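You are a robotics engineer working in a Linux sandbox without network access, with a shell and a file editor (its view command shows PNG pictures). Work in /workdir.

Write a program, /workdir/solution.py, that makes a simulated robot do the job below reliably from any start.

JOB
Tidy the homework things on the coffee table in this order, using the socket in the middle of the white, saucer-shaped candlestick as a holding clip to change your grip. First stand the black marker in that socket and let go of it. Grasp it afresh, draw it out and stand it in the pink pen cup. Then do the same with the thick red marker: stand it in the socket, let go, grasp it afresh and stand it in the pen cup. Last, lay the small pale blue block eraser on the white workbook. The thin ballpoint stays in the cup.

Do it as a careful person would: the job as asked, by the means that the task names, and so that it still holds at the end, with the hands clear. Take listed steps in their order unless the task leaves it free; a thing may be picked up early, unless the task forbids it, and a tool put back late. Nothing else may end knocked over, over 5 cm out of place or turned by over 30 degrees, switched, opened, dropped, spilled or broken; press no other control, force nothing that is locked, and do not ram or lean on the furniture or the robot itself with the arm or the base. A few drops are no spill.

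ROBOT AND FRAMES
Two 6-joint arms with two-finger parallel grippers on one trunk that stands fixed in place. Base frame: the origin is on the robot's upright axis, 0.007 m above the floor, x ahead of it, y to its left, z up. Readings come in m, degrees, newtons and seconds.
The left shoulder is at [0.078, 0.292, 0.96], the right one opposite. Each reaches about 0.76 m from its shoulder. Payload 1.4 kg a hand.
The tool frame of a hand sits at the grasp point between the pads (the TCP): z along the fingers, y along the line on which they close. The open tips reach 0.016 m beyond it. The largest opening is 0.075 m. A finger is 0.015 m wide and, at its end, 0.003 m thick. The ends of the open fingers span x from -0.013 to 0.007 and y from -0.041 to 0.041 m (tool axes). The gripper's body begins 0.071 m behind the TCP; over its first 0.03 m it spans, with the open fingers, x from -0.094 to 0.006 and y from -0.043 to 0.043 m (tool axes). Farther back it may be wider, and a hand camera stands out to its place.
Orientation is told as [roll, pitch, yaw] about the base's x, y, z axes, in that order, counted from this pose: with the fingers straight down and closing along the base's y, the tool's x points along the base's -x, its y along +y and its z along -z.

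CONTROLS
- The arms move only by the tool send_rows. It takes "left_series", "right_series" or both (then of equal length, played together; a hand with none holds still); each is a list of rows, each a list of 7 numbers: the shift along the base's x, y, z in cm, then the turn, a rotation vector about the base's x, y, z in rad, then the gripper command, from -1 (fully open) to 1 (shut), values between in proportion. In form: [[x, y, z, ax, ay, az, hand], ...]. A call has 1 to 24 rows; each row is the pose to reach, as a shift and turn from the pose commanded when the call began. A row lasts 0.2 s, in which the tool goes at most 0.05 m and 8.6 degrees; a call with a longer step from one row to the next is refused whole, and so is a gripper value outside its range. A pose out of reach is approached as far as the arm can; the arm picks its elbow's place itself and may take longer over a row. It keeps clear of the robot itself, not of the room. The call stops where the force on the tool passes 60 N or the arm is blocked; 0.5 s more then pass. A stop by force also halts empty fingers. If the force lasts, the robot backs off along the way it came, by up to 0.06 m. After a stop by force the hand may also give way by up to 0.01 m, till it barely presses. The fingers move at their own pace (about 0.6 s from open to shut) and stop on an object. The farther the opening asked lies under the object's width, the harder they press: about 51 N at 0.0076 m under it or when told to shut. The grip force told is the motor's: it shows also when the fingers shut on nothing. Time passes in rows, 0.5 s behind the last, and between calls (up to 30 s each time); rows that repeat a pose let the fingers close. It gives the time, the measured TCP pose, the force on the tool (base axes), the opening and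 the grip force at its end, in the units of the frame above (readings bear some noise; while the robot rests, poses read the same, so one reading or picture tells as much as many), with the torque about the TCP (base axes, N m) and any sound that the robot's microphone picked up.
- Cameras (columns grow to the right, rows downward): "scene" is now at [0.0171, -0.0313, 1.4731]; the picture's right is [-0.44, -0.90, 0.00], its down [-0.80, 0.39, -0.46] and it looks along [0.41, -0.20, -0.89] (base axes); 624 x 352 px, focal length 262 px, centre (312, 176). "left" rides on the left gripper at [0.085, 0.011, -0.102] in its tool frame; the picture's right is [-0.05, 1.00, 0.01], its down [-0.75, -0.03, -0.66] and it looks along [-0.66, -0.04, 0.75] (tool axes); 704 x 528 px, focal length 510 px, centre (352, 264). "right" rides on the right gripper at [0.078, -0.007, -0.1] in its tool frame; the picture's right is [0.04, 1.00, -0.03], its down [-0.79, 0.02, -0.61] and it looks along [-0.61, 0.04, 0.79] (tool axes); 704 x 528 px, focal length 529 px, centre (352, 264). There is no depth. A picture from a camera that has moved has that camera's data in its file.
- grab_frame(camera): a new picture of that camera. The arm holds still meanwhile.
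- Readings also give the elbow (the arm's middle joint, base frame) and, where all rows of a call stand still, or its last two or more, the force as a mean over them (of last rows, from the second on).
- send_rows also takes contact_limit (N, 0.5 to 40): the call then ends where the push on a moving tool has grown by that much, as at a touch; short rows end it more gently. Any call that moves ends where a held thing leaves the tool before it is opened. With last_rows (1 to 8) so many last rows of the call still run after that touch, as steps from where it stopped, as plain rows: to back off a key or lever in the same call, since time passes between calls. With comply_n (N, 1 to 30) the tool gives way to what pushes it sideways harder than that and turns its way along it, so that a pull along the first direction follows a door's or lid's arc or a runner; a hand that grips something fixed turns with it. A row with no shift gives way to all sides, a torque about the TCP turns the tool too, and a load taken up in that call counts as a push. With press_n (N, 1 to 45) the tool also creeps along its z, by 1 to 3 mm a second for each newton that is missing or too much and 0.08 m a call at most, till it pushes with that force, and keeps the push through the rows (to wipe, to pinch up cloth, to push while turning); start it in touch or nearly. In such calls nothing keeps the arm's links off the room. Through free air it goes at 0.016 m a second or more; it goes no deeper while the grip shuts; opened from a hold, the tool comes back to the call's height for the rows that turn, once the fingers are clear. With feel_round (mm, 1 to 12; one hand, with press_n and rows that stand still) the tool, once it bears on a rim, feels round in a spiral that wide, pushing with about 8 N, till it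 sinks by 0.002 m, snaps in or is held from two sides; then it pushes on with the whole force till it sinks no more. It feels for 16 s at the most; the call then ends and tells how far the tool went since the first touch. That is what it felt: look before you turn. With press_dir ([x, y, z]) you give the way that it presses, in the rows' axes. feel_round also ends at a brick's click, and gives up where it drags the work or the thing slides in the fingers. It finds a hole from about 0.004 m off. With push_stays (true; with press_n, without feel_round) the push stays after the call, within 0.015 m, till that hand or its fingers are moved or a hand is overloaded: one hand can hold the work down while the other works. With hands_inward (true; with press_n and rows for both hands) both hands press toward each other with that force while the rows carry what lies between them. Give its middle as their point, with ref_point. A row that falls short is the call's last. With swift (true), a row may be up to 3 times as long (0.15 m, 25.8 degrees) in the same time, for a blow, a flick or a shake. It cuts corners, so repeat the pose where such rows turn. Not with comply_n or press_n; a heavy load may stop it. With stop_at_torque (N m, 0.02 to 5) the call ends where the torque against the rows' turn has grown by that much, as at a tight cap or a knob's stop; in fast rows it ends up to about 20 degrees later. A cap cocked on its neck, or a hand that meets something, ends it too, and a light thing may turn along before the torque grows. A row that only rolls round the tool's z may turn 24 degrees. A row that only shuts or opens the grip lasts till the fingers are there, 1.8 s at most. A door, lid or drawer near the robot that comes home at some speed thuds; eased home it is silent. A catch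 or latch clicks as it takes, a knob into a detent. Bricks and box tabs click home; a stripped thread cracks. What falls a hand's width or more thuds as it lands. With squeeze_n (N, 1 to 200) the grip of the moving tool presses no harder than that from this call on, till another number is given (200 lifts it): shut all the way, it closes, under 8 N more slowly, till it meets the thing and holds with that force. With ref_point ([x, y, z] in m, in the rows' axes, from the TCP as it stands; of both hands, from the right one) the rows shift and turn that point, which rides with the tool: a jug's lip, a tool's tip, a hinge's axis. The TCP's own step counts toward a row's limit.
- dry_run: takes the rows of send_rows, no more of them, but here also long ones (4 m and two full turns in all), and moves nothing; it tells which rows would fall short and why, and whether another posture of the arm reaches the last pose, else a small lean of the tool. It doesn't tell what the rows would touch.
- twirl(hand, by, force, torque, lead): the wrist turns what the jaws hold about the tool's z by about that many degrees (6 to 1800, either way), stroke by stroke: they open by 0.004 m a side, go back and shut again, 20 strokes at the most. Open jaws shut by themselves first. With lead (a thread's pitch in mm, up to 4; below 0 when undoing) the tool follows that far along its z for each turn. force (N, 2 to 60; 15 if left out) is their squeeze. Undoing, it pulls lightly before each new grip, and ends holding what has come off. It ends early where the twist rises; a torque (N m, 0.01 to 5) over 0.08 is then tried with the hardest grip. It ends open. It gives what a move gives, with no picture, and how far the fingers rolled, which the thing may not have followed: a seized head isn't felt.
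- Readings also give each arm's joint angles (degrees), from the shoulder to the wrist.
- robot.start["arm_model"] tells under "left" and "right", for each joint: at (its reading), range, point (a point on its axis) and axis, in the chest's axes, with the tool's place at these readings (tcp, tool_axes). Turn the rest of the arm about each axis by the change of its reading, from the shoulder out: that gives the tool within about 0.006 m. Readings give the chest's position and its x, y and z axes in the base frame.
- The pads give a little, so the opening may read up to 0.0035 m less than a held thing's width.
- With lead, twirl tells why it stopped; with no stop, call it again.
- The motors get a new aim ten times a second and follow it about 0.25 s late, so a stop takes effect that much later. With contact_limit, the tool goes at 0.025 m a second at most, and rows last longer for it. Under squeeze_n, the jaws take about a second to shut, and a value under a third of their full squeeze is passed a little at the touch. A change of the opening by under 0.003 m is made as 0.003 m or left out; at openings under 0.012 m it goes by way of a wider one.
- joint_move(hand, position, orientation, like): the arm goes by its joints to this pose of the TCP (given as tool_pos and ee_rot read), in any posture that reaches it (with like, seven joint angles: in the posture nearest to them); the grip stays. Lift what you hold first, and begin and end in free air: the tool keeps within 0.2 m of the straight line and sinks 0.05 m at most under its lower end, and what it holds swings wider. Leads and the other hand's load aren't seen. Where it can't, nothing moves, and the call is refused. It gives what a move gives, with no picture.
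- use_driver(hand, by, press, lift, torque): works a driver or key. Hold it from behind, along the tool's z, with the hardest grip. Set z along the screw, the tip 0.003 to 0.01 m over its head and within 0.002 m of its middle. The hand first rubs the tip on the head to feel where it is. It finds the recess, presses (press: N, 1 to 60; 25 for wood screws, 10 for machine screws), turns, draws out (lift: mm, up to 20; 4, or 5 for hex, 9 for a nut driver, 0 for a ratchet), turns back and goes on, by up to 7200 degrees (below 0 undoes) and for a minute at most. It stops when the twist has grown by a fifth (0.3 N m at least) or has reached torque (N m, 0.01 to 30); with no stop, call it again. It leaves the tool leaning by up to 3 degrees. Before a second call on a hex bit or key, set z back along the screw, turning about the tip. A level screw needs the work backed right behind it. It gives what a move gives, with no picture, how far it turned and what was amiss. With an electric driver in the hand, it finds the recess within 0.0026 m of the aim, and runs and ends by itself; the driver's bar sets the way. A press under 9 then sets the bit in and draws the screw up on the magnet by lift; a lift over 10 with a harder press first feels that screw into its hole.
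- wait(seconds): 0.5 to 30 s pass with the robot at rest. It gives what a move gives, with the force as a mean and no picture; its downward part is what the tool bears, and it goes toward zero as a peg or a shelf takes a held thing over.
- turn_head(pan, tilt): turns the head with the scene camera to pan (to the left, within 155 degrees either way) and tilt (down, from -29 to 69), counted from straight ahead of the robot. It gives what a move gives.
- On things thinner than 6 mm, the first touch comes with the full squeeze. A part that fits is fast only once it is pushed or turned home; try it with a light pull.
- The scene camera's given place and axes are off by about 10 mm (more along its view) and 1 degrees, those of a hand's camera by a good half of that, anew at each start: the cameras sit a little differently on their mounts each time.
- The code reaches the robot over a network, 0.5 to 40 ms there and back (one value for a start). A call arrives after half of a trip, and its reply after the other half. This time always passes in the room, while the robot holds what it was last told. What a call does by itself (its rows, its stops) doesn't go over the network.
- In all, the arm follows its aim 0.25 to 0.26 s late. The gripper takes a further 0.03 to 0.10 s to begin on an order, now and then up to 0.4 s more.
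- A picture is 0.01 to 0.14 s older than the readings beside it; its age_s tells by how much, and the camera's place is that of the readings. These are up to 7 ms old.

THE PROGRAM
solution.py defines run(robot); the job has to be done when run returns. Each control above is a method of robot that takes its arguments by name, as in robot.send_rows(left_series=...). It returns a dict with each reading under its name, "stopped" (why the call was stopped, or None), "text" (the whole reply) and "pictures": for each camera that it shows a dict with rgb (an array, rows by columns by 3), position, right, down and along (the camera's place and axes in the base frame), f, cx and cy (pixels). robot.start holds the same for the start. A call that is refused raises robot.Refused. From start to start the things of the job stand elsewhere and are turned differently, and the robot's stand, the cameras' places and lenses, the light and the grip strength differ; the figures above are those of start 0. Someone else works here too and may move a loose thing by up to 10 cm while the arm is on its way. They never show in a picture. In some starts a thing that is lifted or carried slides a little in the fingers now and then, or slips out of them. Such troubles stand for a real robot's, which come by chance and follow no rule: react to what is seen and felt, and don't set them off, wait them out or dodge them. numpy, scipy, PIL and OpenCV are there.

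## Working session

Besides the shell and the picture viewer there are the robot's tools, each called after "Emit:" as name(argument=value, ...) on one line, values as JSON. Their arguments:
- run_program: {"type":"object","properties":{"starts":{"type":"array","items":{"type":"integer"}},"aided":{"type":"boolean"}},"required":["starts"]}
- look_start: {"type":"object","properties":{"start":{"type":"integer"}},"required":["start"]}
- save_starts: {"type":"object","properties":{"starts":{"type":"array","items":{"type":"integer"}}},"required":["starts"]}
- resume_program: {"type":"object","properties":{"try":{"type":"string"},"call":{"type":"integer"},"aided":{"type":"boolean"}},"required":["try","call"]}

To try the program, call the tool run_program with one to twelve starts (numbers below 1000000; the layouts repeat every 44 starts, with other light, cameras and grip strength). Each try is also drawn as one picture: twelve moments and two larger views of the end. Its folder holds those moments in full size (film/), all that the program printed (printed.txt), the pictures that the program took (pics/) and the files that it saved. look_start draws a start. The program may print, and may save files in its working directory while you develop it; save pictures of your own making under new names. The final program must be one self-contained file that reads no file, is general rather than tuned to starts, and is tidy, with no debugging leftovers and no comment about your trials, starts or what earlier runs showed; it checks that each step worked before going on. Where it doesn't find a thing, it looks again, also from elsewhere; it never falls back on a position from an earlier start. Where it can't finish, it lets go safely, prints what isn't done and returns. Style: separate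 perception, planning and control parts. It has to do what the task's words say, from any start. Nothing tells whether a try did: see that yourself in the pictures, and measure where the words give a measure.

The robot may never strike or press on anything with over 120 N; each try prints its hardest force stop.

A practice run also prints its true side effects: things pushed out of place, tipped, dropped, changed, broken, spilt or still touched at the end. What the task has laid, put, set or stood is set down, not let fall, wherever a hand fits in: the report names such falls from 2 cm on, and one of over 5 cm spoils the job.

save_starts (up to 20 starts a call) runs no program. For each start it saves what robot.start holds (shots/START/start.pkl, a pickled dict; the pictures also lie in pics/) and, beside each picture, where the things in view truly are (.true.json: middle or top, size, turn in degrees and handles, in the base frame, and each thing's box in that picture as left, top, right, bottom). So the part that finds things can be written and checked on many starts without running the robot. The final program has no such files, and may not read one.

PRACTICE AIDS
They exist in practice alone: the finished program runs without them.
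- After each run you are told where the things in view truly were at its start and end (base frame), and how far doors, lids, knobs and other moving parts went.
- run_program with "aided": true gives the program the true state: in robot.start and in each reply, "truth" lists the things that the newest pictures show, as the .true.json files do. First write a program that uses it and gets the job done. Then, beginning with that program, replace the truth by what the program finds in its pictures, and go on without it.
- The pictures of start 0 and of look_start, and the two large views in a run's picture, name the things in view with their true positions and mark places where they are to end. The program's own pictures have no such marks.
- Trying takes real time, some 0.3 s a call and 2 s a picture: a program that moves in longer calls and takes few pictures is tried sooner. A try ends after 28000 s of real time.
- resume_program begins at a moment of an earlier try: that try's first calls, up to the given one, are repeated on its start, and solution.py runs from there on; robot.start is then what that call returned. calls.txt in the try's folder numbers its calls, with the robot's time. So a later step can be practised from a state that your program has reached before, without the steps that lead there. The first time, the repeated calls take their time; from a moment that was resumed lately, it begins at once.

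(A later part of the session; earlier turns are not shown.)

Emit:
run_program(starts=[4,16,0,23,2,5], aided=true)

```text
start 4: the program ran to its end; ended at 597 s after 397 calls; force stops 0; side effects: none; picture: runs/012_start4/film.png
truly, at the start (base frame, m): marker middle [0.386, -0.055, 0.431], turned -87.0 degrees; white candlestick top [0.517, 0.179, 0.429], turned 3.0 degrees; pen cup top [0.545, 0.02, 0.428], turned -87.0 degrees; marker middle [0.383, -0.079, 0.431], turned -87.0 degrees; eraser middle [0.348, 0.008, 0.438], turned 151.0 degrees; workbook middle [0.561, -0.257, 0.431], turned 170.0 degrees; ballpoint pen middle [0.564, 0.022, 0.51], turned -88.0 degrees; pen cup middle [0.545, 0.02, 0.486], turned -87.0 degrees; enamel candlestick middle [0.529, 0.179, 0.441], turned 3.0 degrees; coffee table middle [0.532, 0.039, 0.212], turned -89.0 degrees; glass middle [0.676, 0.415, 0.489], turned -87.0 degrees
truly, at the end (base frame, m): marker middle [0.563, 0.093, 0.433], turned -146.0 degrees; white candlestick top [0.51, 0.193, 0.429], turned -6.0 degrees; marker middle [0.538, 0.044, 0.519], turned -128.0 degrees; eraser middle [0.563, -0.254, 0.452], turned 100.0 degrees; workbook middle [0.561, -0.257, 0.431], turned 170.0 degrees
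Trying again: the candlestick is not seen where it was.
Trying again: the black marker is not seen where it was.
Trying again: the red marker did not go into the socket.
Trying again: the red marker did not go into the socket.
Trying again: the red marker is not seen where it was.

start 16: the program ran to its end; ended at 1306 s after 881 calls; force stops 0; side effects: none; picture: runs/012_start16/film.png
truly, at the start (base frame, m): marker middle [0.417, -0.069, 0.426], turned -90.0 degrees; white candlestick top [0.562, 0.157, 0.424], turned 0.0 degrees; marker middle [0.413, -0.093, 0.426], turned -90.0 degrees; eraser middle [0.407, 0.115, 0.431], turned 87.0 degrees; workbook middle [0.614, -0.288, 0.425], turned -171.0 degrees; ballpoint pen middle [0.563, -0.002, 0.505], turned 43.0 degrees; enamel candlestick middle [0.574, 0.157, 0.436], turned 0.0 degrees; pen cup middle [0.577, -0.016, 0.481], turned 44.0 degrees; coffee table middle [0.568, 0.017, 0.206], turned -92.0 degrees
truly, at the end (base frame, m): marker middle [0.618, -0.025, 0.523], turned 32.0 degrees; white candlestick top [0.567, 0.157, 0.424], turned -1.0 degrees; marker middle [0.557, -0.072, 0.426], turned -160.0 degrees; eraser middle [0.611, -0.289, 0.445], turned 78.0 degrees; workbook middle [0.614, -0.288, 0.425], turned -171.0 degrees
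Trying again: the black marker cannot be reached.
Trying again: the red marker did not go down to the bottom of the cup.
Trying again: the red marker is not seen where it was.

start 0: the program ran to its end; ended at 622 s after 317 calls; force stops 0; side effects: none; picture: runs/012_start0/film.png
truly, at the start (base frame, m): marker middle [0.348, -0.032, 0.421], turned -89.0 degrees; white candlestick top [0.485, 0.196, 0.419], turned 1.0 degrees; marker middle [0.345, -0.057, 0.421], turned -89.0 degrees; eraser middle [0.364, 0.125, 0.427], turned -179.0 degrees; workbook middle [0.501, -0.282, 0.421], turned -35.0 degrees; ballpoint pen middle [0.497, 0.015, 0.5], turned 113.0 degrees; pen cup middle [0.515, 0.023, 0.476], turned 114.0 degrees; enamel candlestick middle [0.498, 0.197, 0.431], turned 1.0 degrees; coffee table middle [0.496, 0.056, 0.204], turned -91.0 degrees
truly, at the end (base frame, m): marker middle [0.414, 0.281, 0.437], turned -110.0 degrees; white candlestick top [0.482, 0.199, 0.419], turned -5.0 degrees; pen cup top [0.515, 0.023, 0.418], turned 114.0 degrees; marker middle [0.345, -0.057, 0.421], turned -89.0 degrees; eraser middle [0.364, 0.125, 0.427], turned -179.0 degrees; workbook middle [0.501, -0.282, 0.421], turned -35.0 degrees
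Trying again: the black marker is not seen where it was.
Trying again: the black marker is not to be found.
Trying again: the black marker is not to be found.
Trying again: the black marker is not to be found.
Trying again: the black marker is not seen where it was.
Trying again: the black marker is not seen where it was.
Not done, as the black marker is not to be found: stand the black marker in the cup; stand the red marker in the cup; lay the eraser on the workbook.

start 23: the program ran to its end; ended at 419 s after 312 calls; force stops 0; side effects: none; picture: runs/012_start23/film.png
truly, at the start (base frame, m): marker middle [0.308, -0.26, 0.435], turned -90.0 degrees; white candlestick top [0.453, -0.03, 0.433], turned 0.0 degrees; marker middle [0.296, -0.237, 0.435], turned -90.0 degrees; eraser middle [0.354, -0.069, 0.441], turned -26.0 degrees; workbook middle [0.431, -0.453, 0.434], turned -173.0 degrees; ballpoint pen middle [0.482, -0.208, 0.514], turned 145.0 degrees; pen cup middle [0.492, -0.192, 0.49], turned 146.0 degrees; enamel candlestick middle [0.465, -0.03, 0.445], turned 0.0 degrees; coffee table middle [0.461, -0.17, 0.211], turned -92.0 degrees
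truly, at the end (base frame, m): marker middle [0.463, -0.187, 0.538], turned 59.0 degrees; white candlestick top [0.452, -0.03, 0.433], turned 0.0 degrees; marker middle [0.505, -0.216, 0.524], turned 50.0 degrees; eraser middle [0.431, -0.455, 0.455], turned -84.0 degrees; workbook middle [0.431, -0.453, 0.434], turned -173.0 degrees
Trying again: it is not clear how the red marker sits in the fingers.
Trying again: it is not clear how the red marker sits in the fingers.
Trying again: the red marker did not go down to the bottom of the cup.

start 2: the program ran to its end; ended at 894 s after 588 calls; force stops 0; side effects: none; picture: runs/012_start2/film.png
truly, at the start (base frame, m): marker middle [0.399, -0.133, 0.461], turned -92.0 degrees; white candlestick top [0.563, 0.141, 0.459], turned -2.0 degrees; marker middle [0.396, -0.063, 0.461], turned -92.0 degrees; eraser middle [0.424, 0.029, 0.467], turned 142.0 degrees; workbook middle [0.615, -0.333, 0.46], turned 170.0 degrees; enamel candlestick middle [0.576, 0.14, 0.471], turned -2.0 degrees; ballpoint pen middle [0.601, -0.042, 0.54], turned -75.0 degrees; pen cup middle [0.582, -0.048, 0.516], turned -74.0 degrees; coffee table middle [0.567, 0.001, 0.231], turned -93.0 degrees
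truly, at the end (base frame, m): marker middle [0.413, -0.116, 0.461], turned 74.0 degrees; white candlestick top [0.563, 0.141, 0.459], turned -2.0 degrees; marker middle [0.4, -0.033, 0.461], turned 82.0 degrees; eraser middle [0.424, 0.029, 0.467], turned 142.0 degrees; workbook middle [0.615, -0.333, 0.46], turned 170.0 degrees
Trying again: the right arm has no clear way.
Trying again: the black marker slipped out of the fingers.
Not done, as too many attempts: stand the black marker in the cup; stand the red marker in the cup; lay the eraser on the workbook.

start 5: the program ran to its end; ended at 453 s after 304 calls; force stops 0; side effects: none; picture: runs/012_start5/film.png
truly, at the start (base frame, m): marker middle [0.325, 0.062, 0.429], turned -88.0 degrees; white candlestick top [0.457, 0.294, 0.427], turned 2.0 degrees; marker middle [0.323, 0.038, 0.429], turned -88.0 degrees; eraser middle [0.354, 0.241, 0.434], turned -16.0 degrees; workbook middle [0.49, -0.188, 0.428], turned -149.0 degrees; ballpoint pen middle [0.503, 0.137, 0.508], turned -88.0 degrees; pen cup middle [0.484, 0.135, 0.484], turned -88.0 degrees; enamel candlestick middle [0.469, 0.294, 0.439], turned 2.0 degrees; coffee table middle [0.471, 0.154, 0.211], turned -89.0 degrees; glass middle [0.617, 0.527, 0.486], turned -88.0 degrees
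truly, at the end (base frame, m): marker middle [0.506, 0.145, 0.527], turned 45.0 degrees; white candlestick top [0.452, 0.292, 0.427], turned 1.0 degrees; marker middle [0.486, 0.108, 0.518], turned -74.0 degrees; eraser middle [0.486, -0.187, 0.448], turned -180.0 degrees; workbook middle [0.49, -0.188, 0.428], turned -149.0 degrees
Trying again: the candlestick is not seen where it was.
Trying again: the candlestick is not seen where it was.
```

```bash
cd /workdir/dev; wc -l parts/*.py; ls; ls ../runs | tail -20
```

```text
  173 parts/p1_geometry.py
  490 parts/p2_fit.py
   80 parts/p2b_pens.py
  191 parts/p3_world.py
  366 parts/p4_plan.py
  152 parts/p5_control.py
  470 parts/p6_job.py
 1922 total
ba.py
ba2.py
ba3.py
base.py
blk.py
box2.py
boxpose.py
build.sh
data
devtail.py
dump.py
ed.py
feas.py
fin.py
fr.py
fz.py
hv.py
ins.py
kin.py
lay.png
lib.py
m.png
m0.png
m1.png
m2.png
mont.py
o0
o1
o1.txt
ov.py
parts
parts_old
plot.py
replay.py
short.py
shp.py
steps.py
t_cal.py
t_held.py
t_lag.py
t_lag2.py
t_noise.py
t_pen.py
t_plan.py
t_re.py
t_scene.py
t_shape.py
t_sock.py
t_stand.py
tab.py
truth.py
v0.pkl
v_0.pkl
v_16.pkl
v_2.pkl
v_23.pkl
w_0.pkl
w_16.pkl
w_2.pkl
w_23.pkl
004_start7
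005_start0
006_start16
006_start2
006_start23
007_start0
008_start0
009_start4
010_start16
010_start23
010_start4
011_start0
011_start16
011_start4
012_start0
012_start16
012_start2
012_start23
012_start4
012_start5
```

```bash
cd /workdir/dev; cat parts/p1_geometry.py parts/p2_fit.py
```

```text
"""Tidy the homework things on the coffee table.

Each marker is stood in the candlestick's socket, let go, grasped afresh and stood in the pen
cup; then the eraser is laid on the workbook.

Parts: geometry, kinematics, perception, planning, control, and the job itself.
Lengths are in metres, angles in radians, poses are 4x4 matrices; most functions also take stacks.
"""
import copy
import itertools

import cv2
import numpy as np
from scipy import ndimage
from scipy.spatial.transform import Rotation

# ======================================================================================
# Geometry
# ======================================================================================

X, Y, Z = np.eye(3)
DEG = np.pi / 180
LEVEL = np.array([1.0, 1.0, 0.0])


def norm(v):
    return np.linalg.norm(v, axis=-1)


def dot(a, b):
    return (a * b).sum(-1)


def unit(v):
    return v / np.maximum(norm(v), 1e-12)[..., None]


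def times(amount, direction):
    return np.asarray(amount, float)[..., None] * direction


def heading(angle):
    return times(np.cos(angle), X) + times(np.sin(angle), Y)


def frame(rotation, origin):
    rotation, origin = np.asarray(rotation), np.asarray(origin)
    pose = np.zeros(np.broadcast_shapes(rotation.shape[:-2], origin.shape[:-1]) + (4, 4))
    pose[..., :3, :3], pose[..., :3, 3], pose[..., 3, 3] = rotation, origin, 1
    return pose


def shift(offset):
    return frame(np.eye(3), offset)


def turn(vector):
    vector = np.array(vector, float)
    rotation = Rotation.from_rotvec(vector.reshape(-1, 3)).as_matrix()
    return frame(rotation.reshape(vector.shape + (3,)), np.zeros(3))


def turn_of(pose):
    return Rotation.from_matrix(pose[..., :3, :3]).as_rotvec()


def swing(a, b):
    """The shortest turn that takes direction a to direction b."""
    normal = np.cross(a, b)
    return turn(times(np.arctan2(norm(normal), dot(a, b)), unit(normal)))


def nudge(twist):
    return shift(twist[..., :3]) @ turn(twist[..., 3:])


def origin(pose):
    return pose[..., :3, 3]


def axis(pose, index):
    return pose[..., :3, index]


def inverse(pose):
    rotation = np.swapaxes(pose[..., :3, :3], -1, -2)
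    return frame(rotation, -dot(rotation, origin(pose)[..., None, :]))


def place(pose, points):
    return points @ np.swapaxes(pose[..., :3, :3], -1, -2) + origin(pose)[..., None, :]


def segment_distance(points, a, b):
    offset, length = points - a, norm(b - a)
    along = offset @ unit(b - a)
    nearest = np.clip(along, 0, length)
    return np.sqrt(abs(np.einsum('...i,...i', offset, offset) + nearest * (nearest - 2 * along)))


def grid(*values):
    """Every combination of the given values, as one flat array for each."""
    return [v.ravel() for v in np.meshgrid(*values, indexing='ij')]


# ======================================================================================
# Kinematics. Joints: azimuth, shoulder, elbow, wrist pitch, wrist yaw, roll.
# ======================================================================================

SIDES = {'left': 1, 'right': -1}
ARM_ROOT = np.array([0.06, 0.30, 0.96])
SHOULDER, UPPER_ARM, FOREARM, WRIST = 0.02, 0.264, 0.2522, 0.074
TCP = np.array([0.044, 0.0, 0.1663])
STAND_EDGE_X, STAND_Z = 0.16, 0.88
FULLY_OPEN = 0.075


def arm_root(side):
    return ARM_ROOT * [1, SIDES[side], 1]


def arm_frames(side, q):
    """The poses of elbow, wrist, flange and tool."""
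    q = np.moveaxis(np.asarray(q), -1, 0)
    shoulder = shift(arm_root(side)) @ turn(times(q[0], Z)) @ shift(SHOULDER * X)
    elbow = shoulder @ turn(times(q[1], Y)) @ shift(UPPER_ARM * Z)
    wrist = elbow @ turn(times(q[2], Y)) @ shift(FOREARM * Z)
    flange = wrist @ turn(times(q[3], Y)) @ shift(WRIST * Z)
    tool = flange @ turn(times(q[4], -X)) @ turn(times(q[5], Z)) @ shift(TCP)
    return elbow, wrist, flange, tool


def tool_pose(side, q):
    return arm_frames(side, q)[-1]


def joints_for(side, tool):
    """Joint angles for a tool pose; beyond the reach the elbow comes out straight."""
    x, z = axis(tool, 0), axis(tool, 2)
    flange = origin(tool @ shift(-TCP)) - arm_root(side)
    azimuth = np.arctan2(flange[..., 1], flange[..., 0])
    ahead, aside = heading(azimuth), heading(azimuth + np.pi / 2)
    pitch = np.arctan2(dot(z, ahead), z[..., 2]) % (2 * np.pi)
    out = dot(flange, ahead) - SHOULDER - WRIST * np.sin(pitch)
    up = flange[..., 2] - WRIST * np.cos(pitch)
    bend = (out ** 2 + up ** 2 - UPPER_ARM ** 2 - FOREARM ** 2) / (2 * UPPER_ARM * FOREARM)
    elbow = np.arccos(np.clip(bend, -1, 1))
    shoulder = np.arctan2(out, up) - np.arctan2(FOREARM * np.sin(elbow),
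                                                UPPER_ARM + FOREARM * np.cos(elbow))
    across = unit(aside - times(dot(aside, z), z))
    roll = np.arctan2(dot(x, across), dot(x, np.cross(across, z)))
    yaw = np.arcsin(np.clip(dot(z, aside), -1, 1))
    return np.stack([azimuth, shoulder, elbow, pitch - shoulder - elbow, yaw, roll], -1)


def reach_margin(side, q):
    """Roughly how far the tool can still go before a joint ends or the arm meets the stand."""
    azimuth, shoulder, elbow, pitch, yaw, roll = np.moveaxis(q, -1, 0)
    inward = -SIDES[side] * azimuth / DEG
    lowest = np.interp(inward, [48, 55, 60, 65, 70, 85], [118, 109, 105, 103, 99, 60]) * DEG
    margins = [(UPPER_ARM + FOREARM) * (1 - np.cos(elbow / 2)) - 0.002 - 0.03 * (elbow <= 0),
               0.25 * (lowest - shoulder), 0.25 * (125 * DEG - elbow),
               0.25 * (100 * DEG - abs(azimuth)), 0.25 * (shoulder + 5 * DEG),
               0.15 * (88 * DEG - abs(pitch - 13.8 * DEG)),
               0.15 * (80 * DEG - abs(yaw)), 0.12 * (119 * DEG - abs(roll))]
    for part in np.linspace(0, 1, 6):
        reach = part * FOREARM
        out = SHOULDER + UPPER_ARM * np.sin(shoulder) + reach * np.sin(shoulder + elbow)
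        up = UPPER_ARM * np.cos(shoulder) + reach * np.cos(shoulder + elbow)
        before = np.maximum(ARM_ROOT[0] + out * np.cos(azimuth) - STAND_EDGE_X, 0)
        beside = np.maximum(abs(ARM_ROOT[2] + up - STAND_Z) - 0.013, 0)
        margins.append(np.hypot(before, beside) - 0.030 - 0.014 * part)
    return np.min(margins, 0)


# ======================================================================================
# Perception, 1: what is estimated
# ======================================================================================

class Unknown:
    """Numbers that are estimated, with a prior belief that they are near zero."""

    def __init__(self, *sigma):
        self.sigma = np.maximum(sigma, 1e-7)
        self.value = np.zeros(len(sigma))


def lathe(*profile):
    """Corner points of a convex solid of revolution about z, from (radius, height) pairs."""
    ring = heading(np.linspace(0, 2 * np.pi, 36, endpoint=False))
    return np.vstack([radius * ring + height * Z for radius, height in profile])


def block(length, width, height):
    return np.array(list(itertools.product((-.5, .5), (-.5, .5), (0, 1)))) * [length, width, height]


class Kind:
    """What a thing looks like: its convex shape, the cue that shows its edge, its colour test."""

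    def __init__(self, name, corners, cue, colour, size_sigma=(0.005, 0.005), yaw_step=180):
        self.name, self.corners, self.cue, self.colour = name, corners, cue, colour
        self.size = Unknown(*size_sigma)
        self.size_axes = [0, 1, 2] if len(size_sigma) == 3 else [0, 0, 1]
        self.yaws = np.arange(0, 180, yaw_step) * DEG
        self.rest = np.eye(4)

    def sized(self, points):
        return points * (1 + self.size.value[..., None, self.size_axes])

    def extent(self):
        return np.ptp(self.sized(self.corners), axis=0)


class Pen(Kind):
    """A pen's z runs from its middle to its cap; at rest it lies along x."""

    def __init__(self, name, length, radius, cue, colour):
        stations, radii = np.array([-0.5, 0.22, 0.5]) * length, np.array([0.92, 1, 0.62]) * radius
        super().__init__(name, lathe(*zip(radii, stations)), cue, colour, (0.03, 0.003), yaw_step=1.5)
        self.length, self.radius = length, radius
        self.rest = shift(radius * Z) @ turn(np.pi / 2 * Y)
        z = np.linspace(-0.485, 0.485, 40).reshape(4, 1, 10) * length
        y = np.where(z < stations[1], 0.93 * radius, np.interp(z, stations, radii)) * [[1], [-1]]
        self.flanks = (times(y, Y) + times(z, Z)).reshape(8, 10, 3)
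        arc = heading(np.linspace(-40, 40, 7) * DEG)
        self.marks = radii[:, None, None] * arc + times(stations, Z)[:, None]


CANDLESTICK = Kind('candlestick', lathe((0.0578, 0.009)), 'white',
                   lambda r, g, b: min(r, g, b) > max(45, 0.6 * max(r, g, b)))
SOCKET = Kind('socket', lathe((0.0105, 0.031)), 'dark', lambda r, g, b: True)
CUP = Kind('pen cup', lathe((0.0346, 0.051), (0.042, 0.124)), 'red',
           lambda r, g, b: r > 1.15 * g + 10)
WORKBOOK = Kind('workbook', block(0.297, 0.21, 0.014), 'white',
                lambda r, g, b: min(r, g, b) > max(60, 0.6 * max(r, g, b)), (0.01, 0.01, 0.01), 1.5)
ERASER = Kind('eraser', block(0.060, 0.0225, 0.026), 'blue',
              lambda r, g, b: b > max(50, 0.98 * r) and g > 0.98 * r, (0.06, 0.07, 0.07), 6)
BLACK = Pen('black marker', 0.215, 0.0075, 'bluish', lambda r, g, b: r < 1.15 * g + 8 and b < 1.4 * g + 8)
RED = Pen('red marker', 0.185, 0.0075, 'red', lambda r, g, b: r > 1.15 * g + 10)
BALLPOINT = Pen('ballpoint', 0.175, 0.004, 'dark', lambda r, g, b: True)

SOCKET_FLOOR, SOCKET_TOP = 0.005, 0.035
CUP_FLOOR, CUP_TOP, CUP_FLOOR_RADIUS, CUP_TOP_RADIUS = 0.004, 0.125, 0.0215, 0.038


class Table:
    """The table top; its height is measured, starting from that of a usual coffee table."""

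    def __init__(self):
        self.error = Unknown(0.04)

    def height(self):
        return 0.43 + self.error.value[..., 0]

    def pose(self, view=None):
        return shift(times(self.height(), Z))

    def unknowns(self):
        return [self.error]


class InHand:
    """The carrier of whatever rides with the hand that takes the picture."""

    def pose(self, view):
        return view.tool()

    def unknowns(self):
        return []


class Body:
    """A thing whose pose on its carrier is known up to an error that is estimated."""

    def __init__(self, kind, carrier, guess, sigma):
        self.kind, self.carrier, self.guess, self.error = kind, carrier, guess, Unknown(*sigma)
        self.cues, self.score = [kind.cue], 0.0

    def local(self):
        return self.guess @ nudge(self.error.value)

    def pose(self, view=None):
        return self.carrier.pose(view) @ self.local()

    def position(self):
        return origin(self.pose())

    def corners(self):
        return place(self.pose(), self.kind.sized(self.kind.corners))

    def in_camera(self, view, points):
        return place(inverse(view.camera()) @ self.pose(view), self.kind.sized(points))

    def unknowns(self):
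        return [self.error, self.kind.size, *self.carrier.unknowns()]

    def silhouette(self, pixels):
        """Indices of the corners along the outline, given the corners' pixels."""
        hull = cv2.convexHull(pixels.astype(np.float32), returnPoints=False)[:, 0]
        return np.r_[hull, hull[0]]


class Held(Body):
    """A thing between the pads: it can slide along them and turn about their line."""

    def __init__(self, kind, held):
        self.pivot = frame(held[:3, :3], 0.006 * Z)
        sigma = [0.0012, 0.0005, 0.005, 0.7 * DEG, 3 * DEG, 0]
        super().__init__(kind, InHand(), inverse(self.pivot) @ held, sigma)

    def local(self):
        return self.pivot @ nudge(self.error.value) @ self.guess

    def cap_up(self):
        """Whether a pen is held so that its cap will be on top."""
        return dot(origin(self.local()), axis(self.local(), 2)) < 0

    def grip(self):
        """The tool's pose in the frame at a pen's lower end."""
        return shift(self.kind.length / 2 * Z) @ turn(np.pi * Y * (not self.cap_up())) @ inverse(self.local())


class Finger(Body):
    """A finger's outline as the hand's own camera sees it: outer edge, tip, inner edge."""

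    EDGE = np.array([(6.1, 20.9, -47), (5.9, 7, -13.2), (5.4, 2.7, 13.7), (5, 1.3, 15),
                     (3.8, 0.1, 14.6), (-4.3, -0.6, 12.6), (-19.6, 0.2, -0.2), (-45, 2, -28)]) / 1000

    def __init__(self, sign, opening):
        edge = (self.EDGE + opening / 2 * Y) * [1, sign, 1]
        super().__init__(Kind('finger', edge, 'steady', None), InHand(), np.eye(4), np.zeros(6))

    def silhouette(self, pixels):
        return np.arange(len(pixels))


# ======================================================================================
# Perception, 2: pictures, and the fitting of outlines to their edges
# ======================================================================================

# Each cue turns a picture into one in which a thing is lighter than its ground,
# scaled so that a faint edge has a slope of about 1: (function of r, g, b; blur in pixels).
CUES = {
    'white': (lambda r, g, b: np.minimum(g, b) / 7, 0.7),
    'red': (lambda r, g, b: (r - g) / 5, 0.7),
    'blue': (lambda r, g, b: (1.6 * b - 0.6 * r) / 6, 0.7),
    'bluish': (lambda r, g, b: np.log((b + 15) / (r + 15)) / 0.007, 1.2),
    'dark': (lambda r, g, b: -np.log(r + g + 2 * b + 80) / 0.05, 0.7),
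}


def sample(image, pixels, mode=cv2.INTER_LINEAR):
    where = np.clip(pixels, -9999, 9999).astype(np.float32).reshape(len(pixels), -1, 2)
    return cv2.remap(image, where, None, mode).reshape(pixels.shape[:-1] + image.shape[2:])


def slopes_of(image):
    return np.dstack([cv2.Sobel(image, -1, 1, 0), cv2.Sobel(image, -1, 0, 1)]) / 8


def edge_strength(across, along):
    """The slope across an outline, as far as the picture's edge runs the outline's way."""
    return np.maximum(across - 1.5 * abs(along), 0)


def saturate(strength):
    return strength / (strength + 1)


class View:
    """One picture; subclasses know where its camera was."""

    def __init__(self, picture):
        self.rgb, self.focal = picture['rgb'], picture['f']
        self.centre = np.array([picture['cx'], picture['cy']]) - 0.5
        axes = Rotation.from_matrix(np.transpose([picture[k] for k in ('right', 'down', 'along')]))
        self.told = frame(axes.as_matrix(), picture['position'])
        self.free = np.pad(np.ones(np.subtract(self.rgb.shape[:2], 4), np.uint8), 2)
        self.cache, self.known_edges = {}, []

    def pixels(self, points):
        return points[..., :2] / np.maximum(points[..., 2:], 0.01) * self.focal + self.centre

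    def project(self, points):
        return self.pixels(place(inverse(self.camera()), points))

    def rays(self, pixels):
        """Directions in the camera's axes."""
        return unit(np.concatenate([(pixels - self.centre) / self.focal, 0 * pixels[..., :1] + 1], -1))

    def on_level(self, pixels, height):
        camera = self.camera()
        rays = self.rays(pixels) @ camera[:3, :3].T
        return origin(camera) + times((height - camera[2, 3]) / np.minimum(rays[..., 2], -0.05), rays)

    def shows(self, pixels):
        return sample(self.free, pixels, cv2.INTER_NEAREST) > 0

    def cue(self, name):
        """The cue's picture and its slopes."""
        if name not in self.cache:
            function, blur = CUES[name]
            image = cv2.GaussianBlur(function(*cv2.split(self.rgb.astype(np.float32))), (0, 0), blur)
            self.cache[name] = image, slopes_of(image)
        return self.cache[name]

    def colour_slopes(self):
        """The slopes of lightness and of two hues, along the rows and along the columns."""
        if 'colours' not in self.cache:
            r, g, b = cv2.split(np.log(self.rgb.astype(np.float32) + 18))
            parts = ((r + g + b) / 0.11, 0.6), ((r - g) / 0.05, 1.0), ((b - r) / 0.02, 1.2)
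            image = np.dstack([cv2.GaussianBlur(part, (0, 0), blur) for part, blur in parts])
            self.cache['colours'] = np.dsplit(slopes_of(image), 2)
            self.cache['colours'] = [np.ascontiguousarray(s) for s in self.cache['colours']]
        return self.cache['colours']

    def hide(self, pixels, margin):
        polygon = [np.clip(pixels, -9999, 9999).round().astype(np.int32)]
        cv2.fillPoly(self.free, polygon, 0)
        cv2.polylines(self.free, polygon, True, 0, 2 * margin)


class SceneView(View):
    def __init__(self, picture, mount_error):
        super().__init__(picture)
        self.mount_error, self.slack = mount_error, Unknown(*[0.003] * 3, *[0.2 * DEG] * 3)

    def camera(self):
        return self.told @ nudge(self.mount_error.value + self.slack.value)

    def unknowns(self):
        return [self.mount_error, self.slack]


class Calibration:
    """How an arm's joints and its camera's mount differ from what the robot tells."""

    def __init__(self, side):
        self.side, self.done = side, False
        self.joint_error = Unknown(*np.array([1, 1.3, 2.2, 3.5, 2, 3]) * DEG)
        self.mount_error = Unknown(0.006, 0.006, 0.012, *[0.6 * DEG] * 3)
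        self.latest = None

    def offset(self):
        return self.joint_error.value + self.latest.slack.value


class HandView(View):
    def __init__(self, picture, calibration, joints, opening):
        super().__init__(picture)
        self.calibration, self.joints, self.opening = calibration, joints, opening
        self.told_mount = inverse(tool_pose(calibration.side, joints)) @ self.told
        self.slack = Unknown(*[0.18 * DEG] * 6)

    def tool(self):
        error = self.calibration.joint_error.value + self.slack.value
        return tool_pose(self.calibration.side, self.joints + error)

    def mount(self):
        return self.told_mount @ nudge(self.calibration.mount_error.value)

    def camera(self):
        return self.tool() @ self.mount()

    def unknowns(self):
        return [self.calibration.joint_error, self.calibration.mount_error, self.slack]

    def hide_hand(self, margin=3):
        """Mask the hand and nothing else."""
        self.free = np.pad(np.ones(np.subtract(self.rgb.shape[:2], 4), np.uint8), 2)
        base = np.array([(-0.075, 0.002, -0.06), (0.006, 0, -0.08), (0.006, 0.028, -0.07)])
        finger = np.vstack([Finger.EDGE, base]) + (self.opening / 2 + 0.001 * (margin == 0)) * Y
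        body = np.array([(6, -70, -67), (6, 70, -67), (6, 70, -120), (6, -70, -120)]) / 1000
        for part in (finger, finger * [1, -1, 1], body):
            self.hide(self.pixels(place(inverse(self.mount()), part)), margin)


class Outline:
    """Points on a body's silhouette in one view, and the picture's edges that match them."""

    def __init__(self, body, view):
        self.body, self.view = body, view
        corners = body.kind.corners
        seen = body.in_camera(view, corners)
        pixels = view.pixels(seen)
        order = body.silhouette(pixels)
        sides = np.diff(pixels[order], axis=0)
        way = np.r_[0, np.cumsum(norm(np.diff(seen[order], axis=0)))]
        count = int(np.clip(norm(sides).sum() / 2.5, 32, 200))
        at = np.interp((np.arange(count) + 0.5) / count * way[-1], way, np.arange(len(way)))
        side, part = at.astype(int), (at % 1)[:, None]
        a, b = order[side], order[side + 1]
        self.points = corners[a] + part * (corners[b] - corners[a])
        self.pixels = view.pixels(seen[a] + part * (seen[b] - seen[a]))
        self.normals = unit(sides[side, ::-1] * [1, -1])
        self.visible = view.shows(self.pixels)
        self.weights = np.zeros(count)

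    def strength(self, pixels):
        """How strong an edge like the outline's the picture has at these pixels."""
        best = 0
        for cue in self.body.cues:
            slope = sample(self.view.cue(cue)[1], pixels)
            across, along = (ndimage.uniform_filter1d(dot(slope, direction), 3, mode='wrap')
                             for direction in (-self.normals, self.normals[:, ::-1] * [1, -1]))
            best = np.maximum(best, edge_strength(abs(across) if cue == 'steady' else across, along))
        return best * self.view.shows(pixels)

    def support(self, faint=1.0):
        """From 0 to 1, how well each point lies on an edge, with the unknowns as they are now."""
        return saturate(self.strength(self.view.pixels(self.body.in_camera(self.view, self.points))) / faint)

    def match(self, reach):
        """Move each point along its normal to the best edge within reach."""
        steps = np.linspace(-reach, reach, 25)
        strength = self.strength(self.pixels + steps[:, None, None] * self.normals)
        best = (np.sqrt(strength) * (1 - 0.25 * (steps[:, None] / reach) ** 2)).argmax(0)
        self.pixels = self.pixels + times(steps[best], self.normals)
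        self.weights = saturate(strength.T[np.arange(len(best)), best]) * self.visible
        return self

    def score(self, reach=1.0):
        """From 0 to 1, how much of the visible outline, on all its sides, lies on edges."""
        if self.visible.mean() < 0.15:
            return 0.0
        steps = np.linspace(-reach, reach, 2 * int(np.ceil(reach)) + 1)
        support = saturate(self.strength(self.pixels + steps[:, None, None] * self.normals).max(0))
        support, normals = support[self.visible], self.normals[self.visible]
        lopsided = norm((support - support.mean()) @ normals) / len(support)
        return (support.mean() - 0.7 * lopsided) * min(1, 0.6 + 0.6 * self.visible.mean())

    def has_its_colour(self):
        seen = self.pixels[self.visible]
        if len(seen) < 5:
            return False
        inside = 0.65 * seen + 0.35 * seen.mean(0)
        colours = sample(self.view.rgb, inside).astype(float)
        return np.mean([self.body.kind.colour(*colour) for colour in colours]) > 0.4

    def misfit(self):
        return dot(self.view.pixels(self.body.in_camera(self.view, self.points)) - self.pixels,
                   self.normals)

    def unknowns(self):
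        return self.body.unknowns() + self.view.unknowns()


def linearise(function, unknowns, step=1e-6):
    """The function's value and its slopes, from one call on a stack of changed unknowns."""
    values = [u.value for u in unknowns]
    count = sum(map(len, values))
    changes = np.split(step * np.eye(count + 1, count, -1), np.cumsum([len(v) for v in values]), 1)
    for u, change in zip(unknowns, changes):
        u.value = u.value + change
    result = function()
    for u, value in zip(unknowns, values):
        u.value = value
    return result[0], (result[1:] - result[0]) / step


def adjust(outlines, unknowns, tolerance, rounds=2):
    """Robust least squares: change the unknowns so that the outlines lie on their edges."""
    ends = np.cumsum([len(u.value) for u in unknowns])
    columns = {u: np.arange(end - len(u.value), end) for u, end in zip(unknowns, ends)}
    sigma = np.concatenate([u.sigma for u in unknowns])
    for _ in range(rounds):
        matrix = np.eye(len(sigma))
        pull = -np.concatenate([u.value for u in unknowns]) / sigma
        for outline in outlines:
            used = [u for u in outline.unknowns() if u in columns]
            misfit, slopes = linearise(outline.misfit, used)
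            index = np.concatenate([columns[u] for u in used])
            slopes = slopes * sigma[index, None]
            weights = 0.2 * outline.weights / (1 + (misfit / tolerance) ** 2) ** 2
            matrix[np.ix_(index, index)] += (slopes * weights) @ slopes.T
            pull[index] -= (slopes * weights) @ misfit
        step = np.linalg.solve(matrix, pull) * sigma
        for u in unknowns:
            u.value = u.value + step[columns[u]]


def fit(bodies, views, unknowns, reaches=(6, 4, 2.5, 2)):
    """Pull the bodies' outlines onto the pictures' edges; gives the matched outlines."""
    for reach in reaches:
        outlines = [Outline(body, view).match(reach) for body in bodies for view in views]
        adjust(outlines, unknowns, reach)
    for outline in outlines:
        outline.weights = outline.weights / (1 + (outline.misfit() / 1.5) ** 2) ** 2
    return outlines


def best_fit(bodies, views, least):
    """Fit each of these guesses to the views; gives the one that fits best, if well enough."""
    best = None
    for body in bodies:
        fit([body], views, [body.error])
        outlines = [Outline(body, view) for view in views]
        body.score = np.mean([o.score() * o.has_its_colour() for o in outlines])
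        if body.score > least:
            best, least = body, body.score
    return best


def fit_fingers(views):
    """Find the camera's mount from the open fingers, the only edges that all views share."""
    doubled = 0
    for view in views:
        slope = view.cue('dark')[1] @ [1, 1j]
        doubled = doubled + slope ** 2 / (abs(slope) ** 2 + 0.3) / len(views)
    slope = 12 * np.sqrt(doubled) * abs(doubled) ** 1.5
    view = views[0]
    view.cache['steady'] = None, np.dstack([slope.real, slope.imag]).astype(np.float32)
    fingers = [Finger(sign, view.opening) for sign in (1, -1)]
    error = view.calibration.mount_error
    outlines = [Outline(finger, view) for finger in fingers]
    across = np.arange(-0.016, 0.0161, 0.0008)
    trials = []
    for depth in np.arange(-0.03, 0.031, 0.003):
        error.value = np.stack(grid(across, across, depth, 0, 0, 0), -1)
        support = sum(outline.support().mean(-1) for outline in outlines)
        trials.append((support.max(), tuple(error.value[support.argmax()])))
    error.value = np.array(max(trials)[1])
    return fit(fingers, [view], [error], reaches=(5, 4, 3, 2, 2))


def sweep(view, make, centre, radius, count):
    """The best few places and turns on the table for an outline, as bodies made by `make`."""
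    first = make(centre, 0.0)
    corners = first.corners()
    level, reach = corners[:, 2].mean(), norm(np.ptp(corners, axis=0))
    centre = np.r_[centre[:2], level]
    cell = max(0.0016, 0.7 * norm(centre - origin(view.camera())) / view.focal)
    inner, border = int(radius / cell), int(0.6 * reach / cell)
    ticks = np.arange(-inner - border, inner + border + 1) * cell
    pixels = view.project(centre + times(ticks[None, :], X) + times(ticks[:, None], Y))
    slope = slopes_of(sample(view.cue(first.kind.cue)[0], pixels))
    free = cv2.erode(view.shows(pixels).astype(np.float32), np.ones((3, 3)))
    edges = []
    for c, s, _ in heading(np.arange(24) * 15 * DEG).tolist():
        strength = edge_strength(-c * slope[..., 0] - s * slope[..., 1], s * slope[..., 0] - c * slope[..., 1])
        edges.append(saturate(strength) * free)
    size = 2 * inner + 1
    scores = []
    for yaw in first.kind.yaws:
        spots = view.on_level(Outline(make(centre, yaw), view).pixels, level) - centre
        normals = np.cross(Z, np.roll(spots, -1, 0) - np.roll(spots, 1, 0))
        bins = np.round(np.arctan2(normals[:, 1], normals[:, 0]) / (15 * DEG)).astype(int) % 24
        halves = (spots @ heading(yaw + np.pi / 2) > 0).astype(int)
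        cells = np.clip(np.round(spots / cell).astype(int) + border, 0, 2 * border)
        support, seen = np.zeros((2, 2, size, size), np.float32)
        for i in np.linspace(0, len(spots) - 1, 48).astype(int):
            window = np.s_[cells[i, 1]:cells[i, 1] + size, cells[i, 0]:cells[i, 0] + size]
            support[halves[i]] += edges[bins[i]][window]
            seen[halves[i]] += free[window]
        support /= seen + 8
        scores.append(support[0] * support[1])
    scores = np.array(scores)
    top = scores.max(0)
    rows, columns = np.nonzero((top == ndimage.maximum_filter(top, 9)) & (top > 0.02))
    order = np.argsort(-top[rows, columns])[:count]
    return [make(centre + cell * np.array([c - inner, r - inner, 0]), first.kind.yaws[scores[:, r, c].argmax()])
            for r, c in zip(rows[order], columns[order])]
```

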